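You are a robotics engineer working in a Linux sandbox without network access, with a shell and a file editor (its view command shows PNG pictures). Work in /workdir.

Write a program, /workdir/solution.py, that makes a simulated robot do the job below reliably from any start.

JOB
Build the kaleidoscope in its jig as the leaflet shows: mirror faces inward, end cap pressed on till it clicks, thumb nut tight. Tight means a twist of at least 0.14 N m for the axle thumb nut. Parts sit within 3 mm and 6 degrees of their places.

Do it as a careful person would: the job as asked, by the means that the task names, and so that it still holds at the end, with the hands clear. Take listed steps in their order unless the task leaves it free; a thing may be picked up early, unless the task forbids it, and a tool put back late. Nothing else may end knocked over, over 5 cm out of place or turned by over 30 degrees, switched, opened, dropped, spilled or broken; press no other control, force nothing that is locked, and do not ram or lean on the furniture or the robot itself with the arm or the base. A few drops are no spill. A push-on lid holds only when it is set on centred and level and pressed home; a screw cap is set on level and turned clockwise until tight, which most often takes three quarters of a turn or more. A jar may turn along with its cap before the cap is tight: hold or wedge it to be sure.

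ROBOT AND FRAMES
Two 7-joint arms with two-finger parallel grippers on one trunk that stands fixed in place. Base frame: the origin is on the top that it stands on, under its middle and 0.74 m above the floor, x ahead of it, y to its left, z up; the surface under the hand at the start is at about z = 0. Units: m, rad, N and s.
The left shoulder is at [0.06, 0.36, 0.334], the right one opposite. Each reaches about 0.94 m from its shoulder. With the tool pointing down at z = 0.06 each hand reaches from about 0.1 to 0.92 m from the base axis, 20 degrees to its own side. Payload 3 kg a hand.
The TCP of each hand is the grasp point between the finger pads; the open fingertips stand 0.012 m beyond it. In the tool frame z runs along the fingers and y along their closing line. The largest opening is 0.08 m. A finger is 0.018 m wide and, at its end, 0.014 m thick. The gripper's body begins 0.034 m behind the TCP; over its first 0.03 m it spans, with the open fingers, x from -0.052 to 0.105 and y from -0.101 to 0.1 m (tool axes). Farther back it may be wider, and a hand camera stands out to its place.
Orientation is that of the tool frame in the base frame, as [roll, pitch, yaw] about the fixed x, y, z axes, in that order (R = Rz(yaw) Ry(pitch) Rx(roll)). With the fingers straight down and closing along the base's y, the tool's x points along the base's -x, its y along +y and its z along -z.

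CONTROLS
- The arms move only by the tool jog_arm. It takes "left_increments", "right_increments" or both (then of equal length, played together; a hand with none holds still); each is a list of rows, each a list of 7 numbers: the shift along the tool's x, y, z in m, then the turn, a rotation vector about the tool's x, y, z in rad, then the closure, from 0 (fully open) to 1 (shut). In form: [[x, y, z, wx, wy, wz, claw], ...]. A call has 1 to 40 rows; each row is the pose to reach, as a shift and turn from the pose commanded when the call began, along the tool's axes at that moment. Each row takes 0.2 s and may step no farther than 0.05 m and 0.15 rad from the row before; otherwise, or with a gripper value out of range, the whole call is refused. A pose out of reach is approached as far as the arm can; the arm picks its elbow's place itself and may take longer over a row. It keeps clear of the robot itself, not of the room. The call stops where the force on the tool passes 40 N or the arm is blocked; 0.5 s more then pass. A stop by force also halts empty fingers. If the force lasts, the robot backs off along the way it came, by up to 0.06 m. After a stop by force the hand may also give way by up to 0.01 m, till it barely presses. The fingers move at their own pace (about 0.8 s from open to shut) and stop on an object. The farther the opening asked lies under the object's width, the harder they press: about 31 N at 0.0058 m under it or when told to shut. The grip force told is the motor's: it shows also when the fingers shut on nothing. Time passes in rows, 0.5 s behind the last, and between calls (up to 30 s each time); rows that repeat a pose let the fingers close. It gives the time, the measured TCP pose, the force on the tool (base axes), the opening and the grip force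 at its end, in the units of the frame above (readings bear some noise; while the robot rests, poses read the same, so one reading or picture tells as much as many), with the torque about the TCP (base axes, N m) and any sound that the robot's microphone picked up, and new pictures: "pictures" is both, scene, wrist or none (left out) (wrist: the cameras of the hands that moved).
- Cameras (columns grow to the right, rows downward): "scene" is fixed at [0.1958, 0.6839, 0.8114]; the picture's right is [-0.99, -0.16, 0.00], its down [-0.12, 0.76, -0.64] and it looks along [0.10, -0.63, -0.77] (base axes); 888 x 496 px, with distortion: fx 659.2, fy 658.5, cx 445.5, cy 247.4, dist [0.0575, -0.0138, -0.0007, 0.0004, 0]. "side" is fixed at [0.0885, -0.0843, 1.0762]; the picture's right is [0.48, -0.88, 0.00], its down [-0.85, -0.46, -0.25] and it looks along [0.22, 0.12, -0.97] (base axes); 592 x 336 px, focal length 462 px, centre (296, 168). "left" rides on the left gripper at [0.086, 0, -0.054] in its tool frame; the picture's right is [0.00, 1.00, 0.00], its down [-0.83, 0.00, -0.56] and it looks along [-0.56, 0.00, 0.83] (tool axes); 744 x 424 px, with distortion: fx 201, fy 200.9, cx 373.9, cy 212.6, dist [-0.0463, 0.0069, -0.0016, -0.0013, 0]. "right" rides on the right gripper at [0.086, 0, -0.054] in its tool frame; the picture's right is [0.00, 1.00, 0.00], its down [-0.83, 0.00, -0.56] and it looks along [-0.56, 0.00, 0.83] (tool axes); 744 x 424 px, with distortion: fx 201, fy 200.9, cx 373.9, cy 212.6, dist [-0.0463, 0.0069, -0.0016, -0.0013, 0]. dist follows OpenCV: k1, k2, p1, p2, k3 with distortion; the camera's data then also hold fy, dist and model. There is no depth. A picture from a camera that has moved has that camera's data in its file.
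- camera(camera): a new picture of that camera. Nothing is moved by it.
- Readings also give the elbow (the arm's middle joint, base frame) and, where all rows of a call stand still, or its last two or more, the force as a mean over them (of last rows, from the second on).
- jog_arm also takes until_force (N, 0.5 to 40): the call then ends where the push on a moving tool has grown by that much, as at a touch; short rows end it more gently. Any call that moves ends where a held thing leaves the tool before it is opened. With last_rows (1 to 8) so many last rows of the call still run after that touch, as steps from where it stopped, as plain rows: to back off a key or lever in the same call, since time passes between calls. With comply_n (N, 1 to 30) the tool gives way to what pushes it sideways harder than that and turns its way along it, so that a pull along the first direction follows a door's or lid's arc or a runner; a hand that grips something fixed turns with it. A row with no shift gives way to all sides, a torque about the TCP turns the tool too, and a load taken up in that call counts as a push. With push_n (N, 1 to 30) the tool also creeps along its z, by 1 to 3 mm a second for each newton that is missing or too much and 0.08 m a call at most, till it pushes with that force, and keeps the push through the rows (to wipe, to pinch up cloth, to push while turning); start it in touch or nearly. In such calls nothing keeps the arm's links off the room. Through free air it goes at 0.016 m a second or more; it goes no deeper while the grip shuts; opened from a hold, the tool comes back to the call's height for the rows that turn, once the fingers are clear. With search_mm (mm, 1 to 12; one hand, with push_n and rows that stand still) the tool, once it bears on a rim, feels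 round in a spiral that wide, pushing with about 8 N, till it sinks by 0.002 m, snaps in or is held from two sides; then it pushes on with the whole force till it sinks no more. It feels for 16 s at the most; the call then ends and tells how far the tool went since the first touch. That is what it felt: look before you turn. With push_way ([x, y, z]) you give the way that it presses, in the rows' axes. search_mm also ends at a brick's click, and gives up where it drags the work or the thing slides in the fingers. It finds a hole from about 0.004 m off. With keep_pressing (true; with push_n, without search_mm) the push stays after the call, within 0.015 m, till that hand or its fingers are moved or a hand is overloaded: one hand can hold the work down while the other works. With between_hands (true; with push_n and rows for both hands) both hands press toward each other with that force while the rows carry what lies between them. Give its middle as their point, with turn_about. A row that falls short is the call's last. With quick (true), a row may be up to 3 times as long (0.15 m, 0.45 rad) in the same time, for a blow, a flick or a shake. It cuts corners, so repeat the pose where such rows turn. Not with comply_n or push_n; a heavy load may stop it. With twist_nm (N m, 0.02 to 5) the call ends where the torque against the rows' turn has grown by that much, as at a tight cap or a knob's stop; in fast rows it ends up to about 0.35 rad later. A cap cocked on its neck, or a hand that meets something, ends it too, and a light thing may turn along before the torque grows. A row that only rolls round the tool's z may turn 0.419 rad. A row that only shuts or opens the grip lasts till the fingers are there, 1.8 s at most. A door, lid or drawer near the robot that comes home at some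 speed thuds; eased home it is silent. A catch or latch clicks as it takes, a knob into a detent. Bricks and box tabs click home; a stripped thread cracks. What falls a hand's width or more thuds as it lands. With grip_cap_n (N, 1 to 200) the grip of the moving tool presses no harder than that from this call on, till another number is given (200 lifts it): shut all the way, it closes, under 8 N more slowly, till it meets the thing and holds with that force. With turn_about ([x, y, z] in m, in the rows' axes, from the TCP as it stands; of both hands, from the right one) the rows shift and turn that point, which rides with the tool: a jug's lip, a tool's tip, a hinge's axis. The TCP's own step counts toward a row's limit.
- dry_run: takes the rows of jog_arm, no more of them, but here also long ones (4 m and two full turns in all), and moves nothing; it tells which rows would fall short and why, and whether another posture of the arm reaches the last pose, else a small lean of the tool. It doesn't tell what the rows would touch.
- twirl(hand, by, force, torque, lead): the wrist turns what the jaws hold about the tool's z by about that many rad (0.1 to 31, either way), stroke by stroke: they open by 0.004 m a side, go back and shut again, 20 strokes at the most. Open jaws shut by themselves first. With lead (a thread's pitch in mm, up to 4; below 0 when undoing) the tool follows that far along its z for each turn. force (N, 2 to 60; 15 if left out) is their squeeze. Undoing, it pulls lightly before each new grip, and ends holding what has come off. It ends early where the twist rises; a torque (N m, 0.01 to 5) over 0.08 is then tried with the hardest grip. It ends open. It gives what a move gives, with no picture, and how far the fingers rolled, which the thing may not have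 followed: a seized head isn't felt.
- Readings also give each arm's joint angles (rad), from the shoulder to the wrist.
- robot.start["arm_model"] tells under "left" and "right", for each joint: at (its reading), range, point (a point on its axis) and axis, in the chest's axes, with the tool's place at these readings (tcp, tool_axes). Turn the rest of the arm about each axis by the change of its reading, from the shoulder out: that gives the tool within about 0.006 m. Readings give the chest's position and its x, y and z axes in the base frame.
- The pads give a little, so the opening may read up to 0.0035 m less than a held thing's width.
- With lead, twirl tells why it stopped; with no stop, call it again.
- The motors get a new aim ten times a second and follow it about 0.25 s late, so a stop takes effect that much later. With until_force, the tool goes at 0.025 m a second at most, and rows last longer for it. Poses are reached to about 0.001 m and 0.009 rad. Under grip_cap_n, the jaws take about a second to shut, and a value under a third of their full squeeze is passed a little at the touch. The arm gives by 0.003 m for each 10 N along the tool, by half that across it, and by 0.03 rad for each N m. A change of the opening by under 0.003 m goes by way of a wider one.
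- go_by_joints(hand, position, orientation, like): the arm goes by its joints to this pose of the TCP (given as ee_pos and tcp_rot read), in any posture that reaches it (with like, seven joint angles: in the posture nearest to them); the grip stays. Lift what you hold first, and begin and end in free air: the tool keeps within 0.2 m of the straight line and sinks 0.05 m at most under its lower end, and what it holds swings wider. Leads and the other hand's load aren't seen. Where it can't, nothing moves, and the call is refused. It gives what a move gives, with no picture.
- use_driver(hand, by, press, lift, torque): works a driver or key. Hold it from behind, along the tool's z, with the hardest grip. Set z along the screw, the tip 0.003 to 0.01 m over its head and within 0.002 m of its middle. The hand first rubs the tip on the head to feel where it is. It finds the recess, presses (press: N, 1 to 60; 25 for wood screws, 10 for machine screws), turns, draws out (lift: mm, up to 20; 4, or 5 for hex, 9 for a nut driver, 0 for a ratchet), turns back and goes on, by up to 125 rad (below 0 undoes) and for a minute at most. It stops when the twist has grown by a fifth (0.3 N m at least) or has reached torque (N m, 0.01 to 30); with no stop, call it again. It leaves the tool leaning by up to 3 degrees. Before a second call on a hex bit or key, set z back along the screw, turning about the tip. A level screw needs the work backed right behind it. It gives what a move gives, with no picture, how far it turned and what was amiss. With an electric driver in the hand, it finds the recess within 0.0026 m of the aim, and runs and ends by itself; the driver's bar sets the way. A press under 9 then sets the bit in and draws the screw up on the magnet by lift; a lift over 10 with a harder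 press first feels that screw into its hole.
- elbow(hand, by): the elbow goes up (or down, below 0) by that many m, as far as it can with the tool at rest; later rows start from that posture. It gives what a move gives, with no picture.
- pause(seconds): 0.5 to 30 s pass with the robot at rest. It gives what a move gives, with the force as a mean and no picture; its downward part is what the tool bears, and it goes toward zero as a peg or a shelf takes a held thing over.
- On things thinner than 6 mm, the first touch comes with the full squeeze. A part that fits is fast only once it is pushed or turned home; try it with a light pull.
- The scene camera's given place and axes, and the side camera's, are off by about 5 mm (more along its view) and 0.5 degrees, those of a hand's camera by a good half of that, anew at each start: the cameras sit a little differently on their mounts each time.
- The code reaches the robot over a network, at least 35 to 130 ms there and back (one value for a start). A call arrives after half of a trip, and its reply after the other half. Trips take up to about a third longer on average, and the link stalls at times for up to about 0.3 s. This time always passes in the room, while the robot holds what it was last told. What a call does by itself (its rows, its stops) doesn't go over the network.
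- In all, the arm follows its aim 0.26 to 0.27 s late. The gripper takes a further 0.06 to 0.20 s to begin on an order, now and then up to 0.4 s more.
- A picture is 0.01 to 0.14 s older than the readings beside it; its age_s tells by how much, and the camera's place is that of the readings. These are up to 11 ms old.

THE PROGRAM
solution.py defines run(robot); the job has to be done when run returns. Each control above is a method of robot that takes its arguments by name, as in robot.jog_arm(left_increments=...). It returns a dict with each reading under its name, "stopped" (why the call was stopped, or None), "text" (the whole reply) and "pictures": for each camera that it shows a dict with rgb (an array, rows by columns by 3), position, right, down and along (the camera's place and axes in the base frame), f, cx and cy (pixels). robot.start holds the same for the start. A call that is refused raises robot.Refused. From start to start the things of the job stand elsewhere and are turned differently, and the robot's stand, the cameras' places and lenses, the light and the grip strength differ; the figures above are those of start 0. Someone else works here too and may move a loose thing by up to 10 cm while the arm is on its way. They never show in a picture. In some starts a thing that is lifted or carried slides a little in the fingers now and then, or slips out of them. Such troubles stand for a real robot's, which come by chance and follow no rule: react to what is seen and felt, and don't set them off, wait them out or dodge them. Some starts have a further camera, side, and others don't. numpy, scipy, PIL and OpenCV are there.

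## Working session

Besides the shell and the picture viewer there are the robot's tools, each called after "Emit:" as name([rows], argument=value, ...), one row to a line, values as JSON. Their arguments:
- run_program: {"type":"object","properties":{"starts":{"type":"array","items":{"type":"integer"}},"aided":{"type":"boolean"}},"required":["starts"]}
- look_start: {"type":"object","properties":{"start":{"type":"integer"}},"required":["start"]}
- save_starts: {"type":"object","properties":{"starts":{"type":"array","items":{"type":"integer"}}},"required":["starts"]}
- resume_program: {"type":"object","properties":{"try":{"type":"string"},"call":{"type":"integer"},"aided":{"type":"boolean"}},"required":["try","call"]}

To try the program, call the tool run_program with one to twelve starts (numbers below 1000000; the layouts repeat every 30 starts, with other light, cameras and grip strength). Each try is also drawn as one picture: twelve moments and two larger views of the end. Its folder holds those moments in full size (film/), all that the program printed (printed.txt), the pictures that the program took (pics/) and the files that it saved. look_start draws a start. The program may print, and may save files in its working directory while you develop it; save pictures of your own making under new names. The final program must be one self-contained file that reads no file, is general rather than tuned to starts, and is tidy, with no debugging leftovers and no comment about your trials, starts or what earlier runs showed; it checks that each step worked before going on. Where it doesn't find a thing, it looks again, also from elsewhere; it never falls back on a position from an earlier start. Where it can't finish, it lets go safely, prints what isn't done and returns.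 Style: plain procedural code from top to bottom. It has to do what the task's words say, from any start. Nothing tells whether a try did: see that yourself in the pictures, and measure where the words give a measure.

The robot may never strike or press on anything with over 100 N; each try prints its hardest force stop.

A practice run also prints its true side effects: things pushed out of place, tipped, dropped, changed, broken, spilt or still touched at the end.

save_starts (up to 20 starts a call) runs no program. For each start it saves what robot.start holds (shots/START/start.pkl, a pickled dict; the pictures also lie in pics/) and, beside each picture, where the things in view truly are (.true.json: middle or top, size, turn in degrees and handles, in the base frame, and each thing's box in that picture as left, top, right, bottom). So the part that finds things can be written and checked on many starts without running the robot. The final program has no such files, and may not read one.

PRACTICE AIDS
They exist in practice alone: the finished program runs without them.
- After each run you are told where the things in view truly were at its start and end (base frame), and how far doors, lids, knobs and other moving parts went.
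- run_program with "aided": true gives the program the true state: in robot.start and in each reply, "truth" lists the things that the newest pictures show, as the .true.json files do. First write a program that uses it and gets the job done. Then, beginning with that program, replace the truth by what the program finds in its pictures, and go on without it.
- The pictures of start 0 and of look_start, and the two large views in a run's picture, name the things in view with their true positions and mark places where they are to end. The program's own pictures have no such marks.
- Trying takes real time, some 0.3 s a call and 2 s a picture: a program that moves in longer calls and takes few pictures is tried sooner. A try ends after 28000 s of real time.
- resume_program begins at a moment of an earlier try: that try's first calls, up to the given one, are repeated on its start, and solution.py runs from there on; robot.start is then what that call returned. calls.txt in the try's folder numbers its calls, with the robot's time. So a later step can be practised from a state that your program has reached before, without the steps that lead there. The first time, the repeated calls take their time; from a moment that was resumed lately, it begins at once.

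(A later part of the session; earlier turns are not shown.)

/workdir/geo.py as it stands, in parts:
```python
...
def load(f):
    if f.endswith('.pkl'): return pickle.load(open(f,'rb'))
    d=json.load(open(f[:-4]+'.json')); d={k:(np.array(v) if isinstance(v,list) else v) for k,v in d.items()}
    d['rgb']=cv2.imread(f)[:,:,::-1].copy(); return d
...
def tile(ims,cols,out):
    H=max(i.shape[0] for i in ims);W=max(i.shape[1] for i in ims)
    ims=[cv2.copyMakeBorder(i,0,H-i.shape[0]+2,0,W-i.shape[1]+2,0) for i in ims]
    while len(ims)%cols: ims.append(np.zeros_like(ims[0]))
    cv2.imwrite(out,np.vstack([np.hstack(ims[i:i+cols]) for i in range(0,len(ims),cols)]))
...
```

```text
visit t 43.6 [312.7 130.1 175.8] e [0.  0.1 0.2] [-3. -2. -1.] F [0.5, 0.3, 0.3] w 0.0799 [ 0.864  0.319  0.159  2.056  0.295  0.981 -2.311]  
cap [20  0] 12
red wheel failed the arm cannot get there
spacer [280   0] 14
green wheel [160 -20] 16
nut failed arrays used as indices must be of integer (or boolean) type
real 2121.17271399498

start 20: the program ran to its end; ended at 406 s after 352 calls; force stops 0; side effects: none; picture: runs/029_start20/film.png
truly, at the start (base frame, m): mirror strip middle [0.299, 0.0, 0.077], turned -90.0 degrees; mirror strip middle [0.299, 0.065, 0.077], turned -90.0 degrees; mirror strip middle [0.299, 0.13, 0.077], turned -90.0 degrees; red colour wheel middle [0.236, -0.281, 0.019], turned 100.0 degrees; green colour wheel middle [0.407, -0.263, 0.019], turned 92.0 degrees; black spacer middle [0.339, -0.477, 0.017], turned -82.0 degrees; brass end cap middle [0.262, -0.488, 0.024], turned -73.0 degrees; axle thumb nut middle [0.451, -0.182, 0.019], turned 23.0 degrees; kaleidoscope leaflet middle [0.618, -0.125, 0.133], turned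 -92.0 degrees; kaleidoscope barrel middle [0.317, -0.13, 0.106], turned -90.0 degrees
truly, at the end (base frame, m): mirror strip middle [0.299, 0.0, 0.077], turned -90.0 degrees; mirror strip middle [0.299, 0.065, 0.077], turned -90.0 degrees; mirror strip middle [0.299, 0.13, 0.077], turned -90.0 degrees; red colour wheel middle [0.236, -0.281, 0.019], turned 100.0 degrees; green colour wheel middle [0.407, -0.263, 0.019], turned 92.0 degrees; black spacer middle [0.339, -0.477, 0.017], turned -82.0 degrees; brass end cap middle [0.262, -0.488, 0.024], turned -73.0 degrees; axle thumb nut middle [0.451, -0.182, 0.019], turned 23.0 degrees; kaleidoscope barrel middle [0.317, -0.13, 0.106], turned -90.0 degrees; kaleidoscope work board middle [0.32, -0.13, 0.021], turned -90.0 degrees; kaleidoscope leaflet middle [0.618, -0.125, 0.133], turned -92.0 degrees
[0.461, -1.316, -0.866, 2.318, -0.878, 1.866, -0.161] [-0.1724, 0.5429, 0.4637] None
visit t 6.5 [391.  -49.9 377.4] e [-0.1  0.1  0.3] [ 0. -1. -2.] F [0.6, -0.6, 0.4] w 0.0801 [ 0.492 -0.014  0.106  1.951  0.325  1.705  0.562]  
visit t 9.7 [ 340.4 -314.7  247.1] e [-0.2 -0.3 -0. ] [-0. -1.  1.] F [-0.1, 0.9, 0.1] w 0.0801 [ 0.213 -0.414  0.173  2.712 -0.305  1.323 -0.541]  
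visit t 12.9 [ 332.5 -249.8  280.2] e [0.3 0.1 0.4] [ 0. -5. -4.] F [-0.2, -0.1, -0.2] w 0.0801 [ 1.042 -0.962 -0.492  2.946 -0.822  1.187 -1.346]  
visit t 15.7 [294.9   3.8 279.9] e [-0.5  0.  -0.3] [ 1. -0.  2.] F [0.9, 0.0, -1.0] w 0.0801 [ 0.859 -0.417  0.175  2.766 -0.616  0.442 -1.943]  
visit t 18.4 [ 320.3 -129.7  240. ] e [0.3 0.3 0. ] [-4.  0. -3.] F [0.0, -0.2, -0.3] w 0.0801 [ 0.672 -0.489  0.059  2.819  0.035  0.813 -2.438]  
visit t 23.0 [ 320.1 -130.3  239.4] e [ 0.1 -0.3 -0.6] [ 2.  2. -2.] F [0.0, 0.2, 0.7] w 0.0801 [ 0.628 -0.492  0.105  2.82   0.07   0.812 -0.899]  
visit t 27.7 [ 320.3 -130.3  239.9] e [ 0.3 -0.3 -0.1] [-2. -3.  4.] F [0.5, -1.0, 0.1] w 0.0801 [ 0.614 -0.494  0.12   2.822  0.073  0.81   0.665]  
visit t 31.5 [365.6 -91.7 179.9] e [-0.4 -0.3 -0.1] [-0. -2. -1.] F [-0.3, -0.1, -0.5] w 0.0801 [0.649 0.162 0.068 2.253 0.002 1.319 0.023]  
visit t 34.4 [274.3 -91.  180.1] e [0.3 0.4 0.1] [-0.  5. -4.] F [0.5, -0.1, -0.1] w 0.0801 [ 0.899 -0.232  0.225  2.78  -0.698  0.88  -0.796]  
visit t 40.4 [312.8   0.1 175.6] e [0.1 0.1 0. ] [-1. -3.  1.] F [0.6, -0.4, -0.6] w 0.0801 [ 0.848  0.052  0.028  2.424  0.33   0.922 -2.499]  
visit t 42.8 [312.6 130.  175.4] e [-0.1  0.  -0.2] [-1. -0.  1.] F [-0.1, 0.1, -0.2] w 0.0801 [ 0.909  0.316  0.112  2.058  0.314  0.981 -2.328]  
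cap [320  20] 12
red wheel [140   0] 14
spacer [300   0] 16
green wheel [20  0] 18
nut [20  0] 20
real 540.9562633037567

start 26: the program ran to its end; ended at 91 s after 74 calls; force stops 0; side effects: none; picture: runs/029_start26/film.png
truly, at the start (base frame, m): mirror strip middle [0.349, 0.05, 0.077], turned -90.0 degrees; mirror strip middle [0.349, 0.115, 0.077], turned -90.0 degrees; mirror strip middle [0.349, 0.18, 0.077], turned -90.0 degrees; red colour wheel middle [0.504, -0.328, 0.019], turned 124.0 degrees; green colour wheel middle [0.311, -0.196, 0.019], turned 117.0 degrees; black spacer middle [0.38, -0.019, 0.017], turned 47.0 degrees; brass end cap middle [0.495, -0.134, 0.024], turned 116.0 degrees; axle thumb nut middle [0.214, -0.179, 0.019], turned -71.0 degrees; kaleidoscope leaflet middle [0.679, -0.08, 0.133], turned -90.0 degrees; kaleidoscope barrel middle [0.367, -0.08, 0.106], turned -90.0 degrees
truly, at the end (base frame, m): mirror strip middle [0.349, 0.05, 0.077], turned -90.0 degrees; mirror strip middle [0.349, 0.115, 0.077], turned -90.0 degrees; mirror strip middle [0.349, 0.18, 0.077], turned -90.0 degrees; red colour wheel middle [0.504, -0.328, 0.019], turned 124.0 degrees; green colour wheel middle [0.311, -0.196, 0.019], turned 117.0 degrees; black spacer middle [0.38, -0.019, 0.017], turned 47.0 degrees; brass end cap middle [0.495, -0.134, 0.024], turned 116.0 degrees; axle thumb nut middle [0.214, -0.179, 0.019], turned -71.0 degrees; kaleidoscope barrel middle [0.367, -0.08, 0.106], turned -90.0 degrees; kaleidoscope work board middle [0.37, -0.08, 0.021], turned -90.0 degrees; label feeder middle [0.336, 0.65, 0.038], turned -90.0 degrees; kaleidoscope leaflet middle [0.679, -0.08, 0.133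], turned -90.0 degrees
[0.461, -1.319, -0.864, 2.318, -0.88, 1.868, -0.161] [-0.1733, 0.5455, 0.4647] None
visit t 5.4 [391.1 -49.9 377.5] e [-0.   0.1  0.4] [ 2. -3. -1.] F [0.5, 0.3, 0.1] w 0.0801 [ 0.314 -0.016  0.284  1.951  0.326  1.703  0.559]  
visit t 8.7 [ 390.7 -264.   246.8] e [ 0.1  0.4 -0.3] [ 2.  2. -2.] F [0.0, -0.9, -0.1] w 0.0801 [ 0.26  -0.197  0.19   2.503 -0.293  1.346 -0.469]  
visit t 13.2 [ 371.2 -218.8  280. ] e [-0.2 -0.1  0.2] [-1. -2. -4.] F [-1.2, 0.2, -0.6] w 0.0801 [ 0.775 -0.735 -0.283  2.909 -0.649  0.822 -1.827]  
visit t 17.5 [345.1  53.1 280.1] e [-0.3 -0.7 -0.1] [-1. -1.  1.] F [0.5, 0.7, -0.1] w 0.0801 [ 0.829 -0.195  0.154  2.557 -0.691  0.438 -1.923]  
visit t 20.3 [370.3 -80.1 239.9] e [ 0.3 -0.1 -0.1] [-2. -3.  2.] F [-0.2, 0.8, 0.5] w 0.0801 [ 0.639 -0.257  0.098  2.613  0.031  0.782 -2.433]  
visit t 25.1 [370.3 -79.8 239.6] e [ 0.3  0.2 -0.4] [-2. -0.  2.] F [0.2, 0.3, 0.8] w 0.0801 [ 0.597 -0.255  0.14   2.611  0.047  0.785 -0.873]  
visit t 30.0 [370.2 -80.  239.7] e [ 0.2  0.  -0.3] [-4. -2. -2.] F [0.5, -0.6, 0.0] w 0.0801 [ 0.586 -0.257  0.152  2.611  0.051  0.785  0.698]  
visit t 33.9 [415.9 -41.5 179.9] e [-0.1 -0.1 -0.1] [ 3. -2. -4.] F [0.4, 0.5, -0.3] w 0.0801 [ 0.588  0.344  0.143  1.986 -0.023  1.405  0.056]  
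visit t 37.1 [323.8 -41.  180.1] e [-0.2  0.4  0.1] [-0.  2.  0.] F [0.6, 0.5, 0.6] w 0.0801 [ 0.853 -0.042  0.209  2.573 -0.761  0.899 -0.808]  
visit t 43.1 [362.2  50.  175.9] e [-0.5  0.   0.3] [ 1. -2. -3.] F [0.9, 0.4, 0.0] w 0.0801 [ 0.672  0.23   0.19   2.182  0.267  0.979 -2.452]  
visit t 45.6 [363.  180.1 175.2] e [ 0.3  0.1 -0.4] [-3. -0. -2.] F [-1.0, 0.1, 0.0] w 0.0801 [ 0.813  0.508  0.195  1.765  0.22   1.082 -2.269]  
cap [280   0] 12
red wheel [180   0] 14
spacer failed arrays used as indices must be of integer (or boolean) type
green wheel [180  20] 16
nut [20 20] 18
real 130.4744791984558
```

```bash
cd /workdir; ls -d runs/0[2-4]*; grep -h -v "^visit" runs/0{29,3*,40}_*/printed.txt | cut -c1-200
```

```text
runs/020_start0
runs/021_start0
runs/022_start0
runs/023_start0
runs/024_start0
runs/025_start0
runs/026_start0
runs/027_start0
runs/028_start0
runs/029_start0
runs/029_start1
runs/029_start11
runs/029_start14
runs/029_start15
runs/029_start2
runs/029_start20
runs/029_start26
runs/029_start3
runs/029_start5
runs/029_start6
runs/029_start9
[0.463, -1.319, -0.866, 2.318, -0.878, 1.866, -0.161] [-0.1709, 0.5463, 0.4673] None
cap [140   0] 12
red wheel [160   0] 14
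spacer [40  0] 16
green wheel [ 0 30] 18
nut [140   0] 20
real 161.13179898262024
[0.461, -1.321, -0.867, 2.316, -0.878, 1.868, -0.162] [-0.1737, 0.5474, 0.4653] None
cap [100   0] 12
red wheel [120   0] 14
spacer [20 20] 16
green wheel [280   0] 18
nut [ 0 30] 20
real 152.15175080299377
[0.463, -1.321, -0.864, 2.318, -0.878, 1.868, -0.164] [-0.1744, 0.5467, 0.4616] None
cap [180   0] 12
red wheel [160 -20] 14
spacer failed the arm cannot get there
green wheel [320   0] 16
nut [300   0] 18
real 320.48758268356323
[0.463, -1.316, -0.867, 2.316, -0.878, 1.868, -0.161] [-0.1758, 0.5474, 0.4654] None
cap [220   0] 12
red wheel [60 38] 14
spacer [220   0] 16
green wheel [280   0] 18
nut [80  0] 20
real 169.55619931221008
[0.463, -1.321, -0.866, 2.318, -0.88, 1.868, -0.161] [-0.1737, 0.5479, 0.4646] None
cap [20  0] 12
red wheel failed the arm cannot get there
spacer [280   0] 14
green wheel [160 -20] 16
nut failed arrays used as indices must be of integer (or boolean) type
real 2121.17271399498
[0.463, -1.321, -0.864, 2.32, -0.881, 1.866, -0.166] [-0.1752, 0.5481, 0.4635] None
cap [200   0] 12
red wheel [120   0] 14
spacer [320   0] 16
green wheel [180   0] 18
nut [100  30] 20
real 164.45477390289307
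[0.461, -1.316, -0.866, 2.318, -0.878, 1.866, -0.161] [-0.1724, 0.5429, 0.4637] None
cap [320  20] 12
red wheel [140   0] 14
spacer [300   0] 16
green wheel [20  0] 18
nut [20  0] 20
real 540.9562633037567
[0.461, -1.319, -0.864, 2.318, -0.88, 1.868, -0.161] [-0.1733, 0.5455, 0.4647] None
cap [280   0] 12
red wheel [180   0] 14
spacer failed arrays used as indices must be of integer (or boolean) type
green wheel [180  20] 16
nut [20 20] 18
real 130.4744791984558
[0.461, -1.321, -0.866, 2.318, -0.878, 1.866, -0.168] [-0.1758, 0.5461, 0.4641] None
cap [340   0] 12
red wheel [200  20] 14
spacer [220  45] 16
green wheel [40  0] 18
nut [80  0] 20
real 181.45740962028503
[0.461, -1.321, -0.864, 2.321, -0.883, 1.866, -0.164] [-0.1764, 0.5453, 0.4653] None
cap [  0 -20] 12
red wheel [120  38] 14
spacer [340   0] 16
green wheel [20 38] 18
nut [280   0] 20
real 210.90144753456116
[0.461, -1.318, -0.866, 2.318, -0.878, 1.866, -0.164] [-0.1744, 0.5483, 0.4676] None
cap [0 0] 12
red wheel [ 0 20] 14
spacer [280   0] 16
green wheel [240   0] 18
nut [0 0] 20
nut failed the arm has no room for a straight move
real 174.0212984085083
[0.461, -1.319, -0.866, 2.318, -0.878, 1.868, -0.159] [-0.1749, 0.5463, 0.4663] None
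setback the arm cannot get there
cap [140   0] 11
red wheel [160   0] 13
spacer failed arrays used as indices must be of integer (or boolean) type
green wheel [220  20] 15
nut [220  38] 17
real 285.023588180542grep: runs/03*_*/printed.txt: No such file or directory
grep: runs/040_*/printed.txt: No such file or directory
```

```bash
cd /workdir; sed -n 1,8p runs/029_start9/calls.txt | cut -c1-250; for s in 9 11 15 20; do cut -d' ' -f4- runs/029_start$s/calls.txt | sort | uniq -c | sort -rn | head -5 | cut -c1-250; done; python - <<'EOF'
import pickle
d=pickle.load(open('/workdir/shots/9/start.pkl','rb')); print(d['right_ee_pos'],d['right_joint angles'],d['left_ee_pos'],d['left_joint angles']); print(d['arm_model']['left']['axis'],d['arm_model']['left']['range'])
from geo import *
ims=[load(f'runs/029_start{s}/p00{i}.pkl')['rgb'][:,:,::-1] for s,i in ((0,1),(3,2),(15,2),(15,3),(9,1),(11,4))]
tile(ims,2,'v/a.png')
EOF
```

```text
1 2.9 s go_by_joints
2 6.4 s go_by_joints
3 7.2 s go_by_joints
4 7.2 s camera
5 9.1 s go_by_joints
6 10.8 s go_by_joints
7 11.6 s go_by_joints
8 11.7 s camera
    115 go_by_joints
     18 camera
     13 jog_arm
     86 go_by_joints
     19 camera
     13 jog_arm
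    704 go_by_joints
     17 camera
     11 jog_arm
    237 go_by_joints
     21 camera
     15 jog_arm
[0.4502, -0.4699, 0.3589] [-0.265, -0.457, -0.009, 2.466, -0.005, 1.133, -0.272] [0.5154, 0.0755, 0.3569] [0.421, -0.051, 0.136, 2.063, 0.007, 1.127, 0.553]
[[0.0, 0.0, -1.0], [0.4078, 0.9131, 0.0], [0.0457, -0.0204, -0.9987], [0.5279, 0.8493, 0.0068], [-0.769, 0.4745, 0.4284], [0.5252, 0.851, 0.0], [-0.0001, 0.0, 1.0]] [[-2.86234, 2.86234], [-1.72788, 1.72788], [-2.86234, 2.86234], [0.10472, 3.03687], [-2.86234, 2.86234], [-0.57596, 3.12414], [-3.64774, 2.07694]]
```

View /workdir/v/a.png

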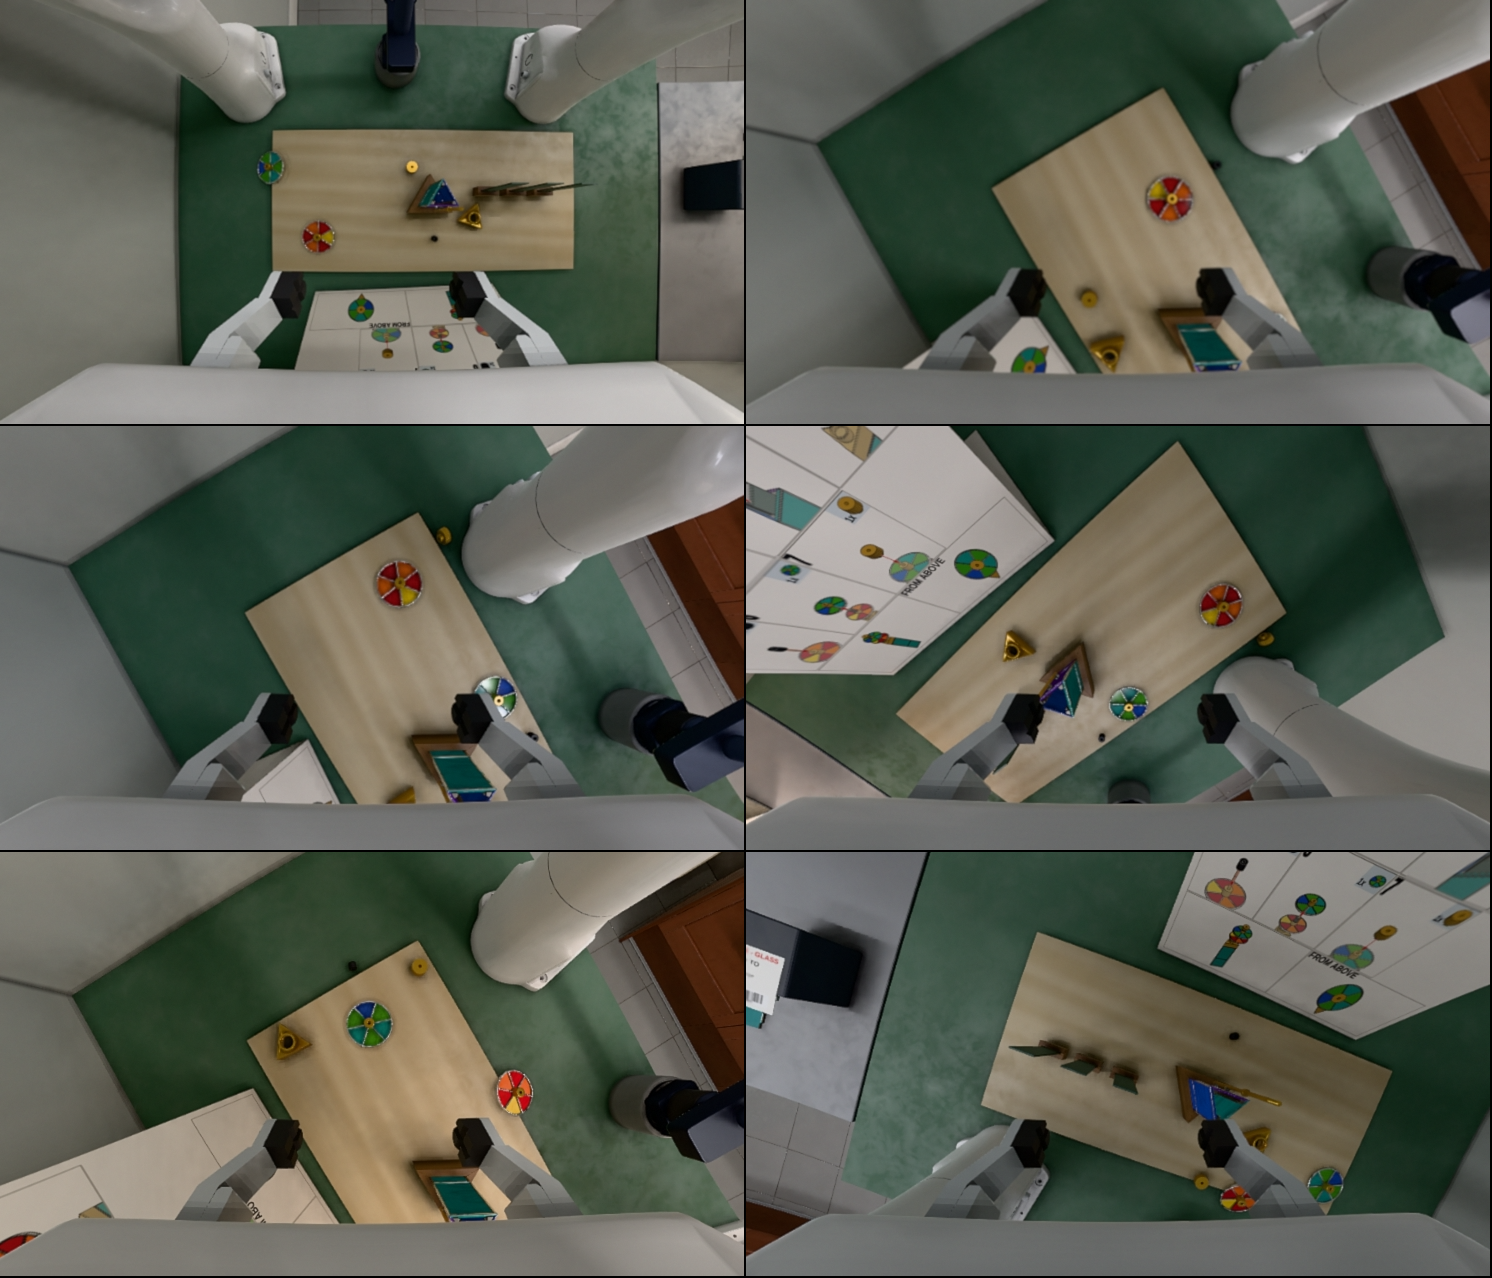

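```bash
cd /workdir && ls && cat src/a_head.py src/b_shapes.py
```

```text
__pycache__
ba0.py
build.sh
cal0R.npy
devlib.py
dl.py
dv.py
geo.py
kin.py
kin2.py
lay.py
lib.py
lst.py
lst2.py
mont.py
pics
runs
shots
solution.py
src
start0
t1.py
t2.py
v
"""Builds the kaleidoscope in its jig with the right arm, guided by that hand's camera and by touch."""
from itertools import product
from types import SimpleNamespace

import cv2
import numpy as np
from scipy.optimize import least_squares
from scipy.spatial.transform import Rotation

MM = 0.001
UP = np.array([0.0, 0.0, 1.0])
DOWN = np.diag([-1.0, 1.0, -1.0])

# What the program has learnt so far in this run.
S = SimpleNamespace()


# ---------------------------------------------------------------- poses (4 x 4 matrices)

def rot(axis, degrees):
    return Rotation.from_euler(axis, degrees, degrees=True).as_matrix()


def pose(place=(0, 0, 0), turn=np.eye(3)):
    result = np.eye(4)
    result[:3, :3], result[:3, 3] = turn, place
    return result


def shifted(poses, by):
    result = np.array(poses)
    result[..., :3, 3] += by
    return result


def apply(frame, points):
    return np.asarray(points) @ frame[:3, :3].T + frame[:3, 3]


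def inverse(frames):
    return np.linalg.inv(frames)


def rotvec(turn):
    return Rotation.from_matrix(turn).as_rotvec()


def spin(vector):
    return Rotation.from_rotvec(vector).as_matrix()


def yaw_of(frame):
    return np.degrees(np.arctan2(frame[1, 0], frame[0, 0]))


def tilt_of(frame):
    return np.degrees(np.arccos(np.clip(frame[..., 2, 2], -1, 1)))


def unit(vector):
    return vector / (np.linalg.norm(vector, axis=-1, keepdims=True) + 1e-12)


# ---------------------------------------------------------------- shapes (given in mm)

def ring(radius, corners=24, first=0):
    angles = np.radians(first + np.arange(corners) * 360 / corners)
    return radius * np.c_[np.cos(angles), np.sin(angles)]


def triangle(inradius):
    """One side faces +x, the apex -x."""
    return ring(2 * inradius, 3, 60)


def oblong(x0, x1, y0, y1):
    return np.array([[x0, y0], [x1, y0], [x1, y1], [x0, y1]], float)


def solid(outline, low, high, edges=''):
    """An upright convex prism. edges names those to look for: top, bottom, sides."""
    outline, low, high = np.array(outline) * MM, low * MM, high * MM
    sides = np.roll(outline, -1, 0) - outline
    normals = unit(np.c_[sides[:, 1], -sides[:, 0]])
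    planes = np.r_[np.c_[normals, np.zeros(len(normals)), (normals * outline).sum(1)], [[0, 0, 1, high], [0, 0, -1, -low]]]
    rim = np.concatenate([corner + np.outer(np.arange(0, 1, 1 / np.ceil(np.linalg.norm(side) / 0.01)), side)
                          for corner, side in zip(outline, sides)])
    levels = np.linspace(low, high, int((high - low) / 0.012) + 2)
    skin = np.concatenate([np.c_[rim, np.full(len(rim), z)] for z in levels] + [np.c_[rim[::2] / 2, np.full(len(rim[::2]), high)]])
    return SimpleNamespace(outline=outline, low=low, high=high, round=len(outline) > 8, planes=planes, skin=skin, edges=edges)


BOARD_HALF, BOARD_TOP = np.array([0.165, 0.36]), 0.012
AXLE, AXLE_TIP = np.array([0.023, 0.0, 0.0]), 0.2005
WHEEL = [solid(ring(38), 0, 5, 'tb'), solid(ring(7.75), 5, 14, 'ts')]
SHAPES = {
    'board': [solid(oblong(-165, 165, -360, 360), 0, 12, 't')],
    'jig': [solid(triangle(28.4), 12, 42, 't')],
    'barrel': [solid(triangle(16.4), 12, 122, 'ts'), solid(ring(4.5) + (23, 0), 100, 151), solid(ring(2.5) + (23, 0), 151, 200.5, 's')],
    'holder': [solid(oblong(-10, 10, -22, 22), 12, 30)],
    'mirror': [solid(oblong(-1, 1, -16, 16), -122, 0, 'tbs')],
    'cap': [solid(triangle(16.7), 0, 18, 'tbs'), solid(ring(13), 18, 24, 't')],
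    'red wheel': WHEEL,
    'green wheel': WHEEL,
    'spacer': [solid(ring(7), 0, 10, 'tbs')],
    'nut': [solid(ring(12.5), 0, 14, 'tbs')],
}


def thing(kind, frame):
    return SimpleNamespace(kind=kind, frame=frame, solids=SHAPES[kind])


def skin_of(item):
    return np.concatenate([part.skin for part in item.solids])


def hand_blocks(opening):
    """The gripper as boxes in the tool frame, each a pair of opposite corners; the two fingertips come first."""
    side = opening / 2 / MM
    blocks = [[(-9, way * side, -8), (9, way * (side + 14), 12)] for way in (1, -1)]
    blocks += [[(-11, way * side, -36), (11, way * (side + 26), -8)] for way in (1, -1)]
    blocks += [[(-21, -103, -64), (21, 103, -33)], [(-33, -103, -102), (33, 103, -62)],
               [(-56, -21, -105), (-20, 21, -42)], [(74, -27, -100), (118, 27, -46)], [(20, -22, -125), (100, 22, -64)]]
    return np.sort(np.array(blocks, float), axis=1) * MM
```

```bash
cd /workdir && cat src/c_plan.py src/d_move.py
```

```text
# ---------------------------------------------------------------- the arm and what it must keep clear of

# Balls (x, y, z, radius) round the two arm bases, the post between them and the parked left arm.
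OWN_BODY = np.array([(0.06, y, z, r) for y in (-0.36, 0.36) for z, r in ((0.02, 0.09), (0.12, 0.075), (0.2, 0.07), (0.33, 0.095))]
                    + [(0.02, 0, z, 0.08) for z in (0.04, 0.12)] + [(0, 0, z, 0.05) for z in np.arange(0.2, 1.0, 0.07)]
                    + [(0.05, 0.36, 0.5, 0.11), (0.05, 0.36, 0.65, 0.13), (0.15, 0.52, 0.64, 0.11), (0.24, 0.64, 0.58, 0.14)])
# The side wall, the back wall and the leaflet as planes (normal, offset) in the board's frame.
ROOM = np.array([(0, 1, 0, -0.59), (-1, 0, 0, -0.41), (-0.866, 0, 0.5, -0.156)])
CORNERS = np.array(list(product((0, 1), repeat=3)))
# How much of the usual distance from its end stops each joint needs; the elbow's angle does not drift.
NEED = np.array([1, 1, 1, 0.4, 1, 1, 1])
HOME = np.array([0.4, -0.15, 0.15, 2.2, 0.0, 1.15, -0.8])


def read_arm_model(start):
    model, chest = start['arm_model']['right'], np.array(start['chest position'])
    low, high = np.array(model['range']).T
    S.arm = SimpleNamespace(at=np.array(model['at']), low=low, high=high,
                            point=np.array(model['point']) + chest, axis=unit(np.array(model['axis'])),
                            tool=pose(np.array(model['tcp']) + chest, spin(rotvec(np.array(model['tool_axes']).T))))


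def chain(q):
    """The tool's pose, the joints' places and the joints' axes for each posture in q."""
    turn, shift = np.tile(np.eye(3), (len(q), 1, 1)), np.zeros((len(q), 3))
    points, axes = np.empty((2, len(q), 7, 3))
    for i, (point, axis) in enumerate(zip(S.arm.point, S.arm.axis)):
        points[:, i], axes[:, i] = turn @ point + shift, turn @ axis
        turn = turn @ spin(np.outer(q[:, i] - S.arm.at[i], axis))
        shift = points[:, i] - turn @ point
    frames = np.tile(np.eye(4), (len(q), 1, 1))
    frames[:, :3, :3], frames[:, :3, 3] = turn, shift
    return frames @ S.arm.tool, points, axes


def follow(q, goals, rounds, margin=0.0):
    """Brings postures to their tool poses by the least joint motion, as the arm does. Also gives the misses."""
    for left in range(rounds, -1, -1):
        tool, points, axes = chain(q)
        miss = np.c_[goals[..., :3, 3] - tool[:, :3, 3], 0.3 * rotvec(goals[..., :3, :3] @ tool[:, :3, :3].transpose(0, 2, 1))]
        if left:
            jacobian = np.concatenate([np.cross(axes, tool[:, None, :3, 3] - points), 0.3 * axes], 2)
            step = (jacobian @ np.linalg.solve(jacobian.transpose(0, 2, 1) @ jacobian + 1e-4 * np.eye(6), miss[..., None]))[..., 0]
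            q = np.clip(q + step / np.maximum(1, np.abs(step).max(1, keepdims=True) / 0.4), S.arm.low + margin, S.arm.high - margin)
    return q, np.linalg.norm(miss, axis=1)


def between(first, last, share):
    """Poses on the straight way from first to last."""
    result = shifted(first, share * (last[..., :3, 3] - first[..., :3, 3]))
    result[..., :3, :3] = first[..., :3, :3] @ spin(share * rotvec(np.swapaxes(first[..., :3, :3], -1, -2) @ last[..., :3, :3]))
    return result


def floor_at(points, border=0.008):
    inside = (np.abs(apply(inverse(S.board.frame), points)[..., :2]) < BOARD_HALF + border).all(-1)
    return np.where(inside, BOARD_TOP, 0.0)


def room_gap(points):
    return (apply(inverse(S.board.frame), points) @ ROOM[:, :3].T - ROOM[:, 3]).min(-1)


def obstacles(skip=()):
    """All that stands about, as balls (x, y, z, radius)."""
    points = [apply(item.frame, skin_of(item)) for name, item in S.things.items() if name not in skip]
    return np.concatenate([OWN_BODY] + [np.c_[p, np.zeros(len(p))] for p in points])


def block_gap(frames, block, balls):
    """How far a box, given in each of the frames, stays from the balls."""
    local = (balls[..., :3] - frames[:, None, :3, 3]) @ frames[:, :3, :3]
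    beyond = np.abs(local - block.mean(0)) - (block[1] - block[0]) / 2
    return (np.linalg.norm(np.maximum(beyond, 0), axis=-1) + np.minimum(beyond.max(-1), 0) - balls[..., 3]).min(-1)


def hand_gap(tools, opening, skip=(), load=True):
    """How far the gripper, and with load what it holds, stays from the room and the things at each tool pose."""
    balls, places = obstacles(skip), tools[:, :3, 3]
    outside = np.maximum(places.min(0) - balls[:, :3], balls[:, :3] - places.max(0)).max(1) - balls[:, 3]
    balls = balls[(outside < 0.19) | (balls[:, 3] > 0)]
    blocks = [(tools, block) for block in hand_blocks(opening)]
    if load and S.held:
        skin = skin_of(S.held)
        blocks.append((tools @ S.grip, np.array([skin.min(0), skin.max(0)])))
    gap = np.full(len(tools), np.inf)
    for index, (frames, block) in enumerate(blocks):
        corners = block[CORNERS, np.arange(3)] @ frames[:, :3, :3].transpose(0, 2, 1) + frames[:, None, :3, 3]
        height = corners[..., 2] - floor_at(corners, 0.008 if index < 2 else 0.05)
        gap = np.minimum.reduce([gap, height.min(1), room_gap(corners).min(1), block_gap(frames, block, balls)])
    return gap


def arm_gap(q):
    """How far the arm's links stay from the room, the things and the robot itself in each posture."""
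    tools, p, a = chain(q)
    wrist, knuckle = p[:, 4], p[:, 6] - 0.107 * a[:, 6]
    links = [(p[:, 1] + 0.14 * a[:, 2], 0.062), (p[:, 1] + 0.22 * a[:, 2], 0.062),
             (p[:, 3] + 0.06 * a[:, 3], 0.06), (p[:, 3] - 0.06 * a[:, 3], 0.06),
             (wrist - 0.3 * a[:, 4], 0.062), (wrist - 0.21 * a[:, 4], 0.06),
             (wrist - 0.12 * a[:, 4] + 0.07 * a[:, 5], 0.04), (wrist + 0.07 * a[:, 5], 0.06), (wrist, 0.06),
             (knuckle - 0.02 * a[:, 6], 0.058), (knuckle + 0.02 * a[:, 6], 0.055), (knuckle + 0.075 * a[:, 6], 0.05)]
    centres, radii = np.stack([centre for centre, _ in links], 1), np.array([radius for _, radius in links])
    gap = (np.minimum(room_gap(centres), centres[..., 2] - 0.04) - radii).min(1)
    balls = obstacles()
    balls = np.r_[OWN_BODY, balls[(balls[:, 3] == 0) & (balls[:, 2] > 0.1)][::2]]
    for i, radius in enumerate(radii):
        others = balls if i >= 6 else OWN_BODY[4:]
        gap = np.minimum(gap, (np.linalg.norm(centres[:, i, None] - others[:, :3], axis=-1) - others[:, 3]).min(1) - radius)
    upper_arm = np.concatenate([centres[:, :2], np.broadcast_to(radii[:2, None], (len(q), 2, 1))], 2)
    for block in hand_blocks(0.08)[5:]:
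        gap = np.minimum(gap, block_gap(tools, block, upper_arm))
    return gap


def joint_room(q):
    return (np.minimum(q - S.arm.low, S.arm.high - q) / NEED).min(-1)


def trace(q, goals):
    """Where straight moves take the postures q, with the least gap and the least joint travel left on the way."""
    first = chain(q)[0]
    goals = np.broadcast_to(goals, first.shape)
    length = np.linalg.norm(goals[:, :3, 3] - first[:, :3, 3], axis=1) + 0.2 * np.linalg.norm(rotvec((inverse(first) @ goals)[:, :3, :3]), axis=1)
    gap, room = np.full((2, len(q)), np.inf)
    for share in np.linspace(0, 1, int(length.max() / 0.025) + 2)[1:]:
        q, miss = follow(q, between(first, goals, share), 2)
        gap = np.minimum(gap, np.where(miss < 0.003, arm_gap(q), -1))
        room = np.minimum(room, joint_room(q))
    return q, gap, room


def postures(workplaces, entries):
    """For each pair of tool poses, the best posture at the entry from which the arm can go straight to the workplace."""
    seeds, owners = [], []
    for index, goal in enumerate(workplaces):
        bearing = np.arctan2(*(goal[:2, 3] - S.arm.point[0, :2])[::-1])
        roll = bearing - np.radians(yaw_of(goal)) + np.pi
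        seeds.append(S.q)
        for swivel, flip in product((-1.1, -0.5, 0.1, 0.6, 1.2), (-2.4, -1.2, 0.0, 1.2, 2.4)):
            seeds.append([bearing - swivel, 0.1, swivel, 2.2, flip, 0.9, (roll + flip + 3.9) % (2 * np.pi) - 3.9])
        owners += [index] * (len(seeds) - len(owners))
    owners = np.array(owners)
    q, _ = follow(np.array(seeds), workplaces[owners], 14, margin=0.35 * NEED)
    q, miss = follow(q, workplaces[owners], 14, margin=0.12 * NEED)
    q, owners = q[miss < 0.001], owners[miss < 0.001]
    if not len(q):
        return []
    gap_there = arm_gap(q)
    q, gap, room = trace(q, entries[owners])
    gap = np.minimum(gap, gap_there)
    cost = (40 * np.maximum(0.035 - gap, 0) + 3 * np.maximum(0.3 - room, 0)
            + 0.15 * np.abs(q - S.q).max(1) + 0.2 * np.abs(q - HOME)[:, [2, 4]].sum(1))
    order = [i for i in np.argsort(cost) if gap[i] > 0.008 and room[i] > 0.07]
    return [(cost[i], owners[i], q[i]) for i in order]


def joint_way(first, last):
    return first + np.linspace(0, 1, int(np.abs(last - first).max() / 0.05) + 2)[:, None] * (last - first)


def way_is_clear(first, last, opening):
    """Whether the arm may go by its joints between two postures."""
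    way = joint_way(first, last)
    gaps = hand_gap(chain(way)[0], opening)
    return arm_gap(way).min() > 0.003 and gaps.min() > min(0.02, gaps[0] - 0.002, gaps[-1] - 0.002)


def raised(q, opening):
    """The posture itself and those that are reached from it by lifting the tool straight up."""
    result, tool = [q], chain(q[None])[0]
    for lift in (0.05, 0.1, 0.16, 0.24):
        higher, gap, room = trace(result[-1][None], shifted(tool, lift * UP))
        gaps = hand_gap(np.concatenate([shifted(tool, z * UP) for z in np.arange(0, lift + 0.01, 0.0125)]), opening)
        if gap[0] < 0.003 or room[0] < 0.04 or gaps.min() < min(0.006, gaps[0] - 0.002):
            break
        result.append(higher[0])
    return result


def routes(goal, opening):
    """Clear routes to a posture, the lowest first; each is the list of postures to pass."""
    starts, ends = raised(S.q, opening), raised(goal, opening)
    pairs = sorted(product(range(len(starts)), range(len(ends))), key=sum)
    for i, j in pairs:
        if way_is_clear(starts[i], ends[j], opening):
            yield starts[1:i + 1] + ends[j::-1]
    for i, j in pairs[::-1][:6]:
        for via in (HOME, HOME + (0.3, -0.2, 0, -0.3, 0, 0.4, 0)):
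            via = np.r_[via[:6], (starts[i][6] + ends[j][6]) / 2]
            if way_is_clear(starts[i], via, opening) and way_is_clear(via, ends[j], opening):
                yield starts[1:i + 1] + [via] + ends[j::-1]


# ---------------------------------------------------------------- moving

class Setback(Exception):
    """A step did not work out; it may be tried again."""


def note(reply):
    S.reply = reply
    S.tool = pose(reply['right_ee_pos'], Rotation.from_euler('xyz', reply['right_tcp_rot']).as_matrix())
    S.q = np.array(reply['right_joint angles'])
    S.width = reply['right_grip_width']
    return reply


def by_joints(goal, like):
    reply = note(S.robot.go_by_joints(hand='right', position=goal[:3, 3].tolist(), like=like.tolist(),
                                      orientation=Rotation.from_matrix(goal[:3, :3]).as_euler('xyz').tolist()))
    S.aim = S.tool if reply['stopped'] else goal
    if reply['stopped']:
        raise Setback('the arm was stopped on its way: ' + reply['stopped'])


def settle(goal):
    """A short move through free air that ends more exactly than rows do."""
    by_joints(goal, follow(S.q[None], goal, 6)[0][0])


def jog(goal, step=0.03, **options):
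    """A straight move of the tool. Returns the reply."""
    _, gap, room = trace(S.q[None], goal)
    if gap[0] < min(0, arm_gap(S.q[None])[0] - 0.002) or room[0] < min(0.02, joint_room(S.q) - 0.005):
        raise Setback('the arm has no room for a straight move')
    move = inverse(S.aim) @ goal
    move = np.r_[move[:3, 3], rotvec(move[:3, :3])]
    count = int(min(38, max(np.linalg.norm(move[:3]) / step, np.linalg.norm(move[3:]) / 0.12) + 1))
    rows = [[*(move * min(k / count, 1)).tolist(), S.closure] for k in range(1, count + 3)]
    reply = note(S.robot.jog_arm(right_increments=rows, **options))
    S.aim = S.tool if reply['stopped'] else goal
    return reply


def stand(rows, **options):
    """Rows that ask for no motion, for the fingers or for pressing. Returns the reply."""
    reply = note(S.robot.jog_arm(right_increments=[[0, 0, 0, 0, 0, 0, S.closure]] * rows, **options))
    if reply['stopped'] or 'push_n' in options:
        S.aim = S.tool
    return reply


def set_opening(opening):
    S.closure = float(1 - opening / 0.08)
    stand(5)


def travel(goal):
    """Takes the arm to a posture by a route that is clear."""
    for _ in range(3):
        for route in routes(goal, max(S.width, 0.01)):
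            try:
                for last in route:
                    first = S.q
                    for share in np.linspace(0, 1, int(np.abs(last - first).max() / 1.2) + 2)[1:]:
                        q = first + share * (last - first)
                        by_joints(chain(q[None])[0][0], q)
                return
            except S.robot.Refused:
                if np.abs(S.q - route[0]).max() < 0.3:
                    break
    raise Setback('no clear route for the arm')


def go_to_best(workplaces, entries, costs):
    """Goes to the entry of the best workplace that the arm can serve. Returns its index."""
    order = np.argsort(costs)
    options = []
    for chunk in np.array_split(order, len(order) // 10 + 1):
        if options and options[0][0] < costs[chunk[0]] + 0.4:
            break
        options += [(cost + costs[chunk[i]], chunk[i], q) for cost, i, q in postures(workplaces[chunk], entries[chunk])]
        options.sort(key=lambda option: option[0])
    for _, index, q in options[:8]:
        try:
            travel(q)
        except Setback as setback:
            if S.reply['stopped']:
                raise setback
            continue
        settle(entries[index])
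        return index
    raise Setback('the arm cannot get there')
```

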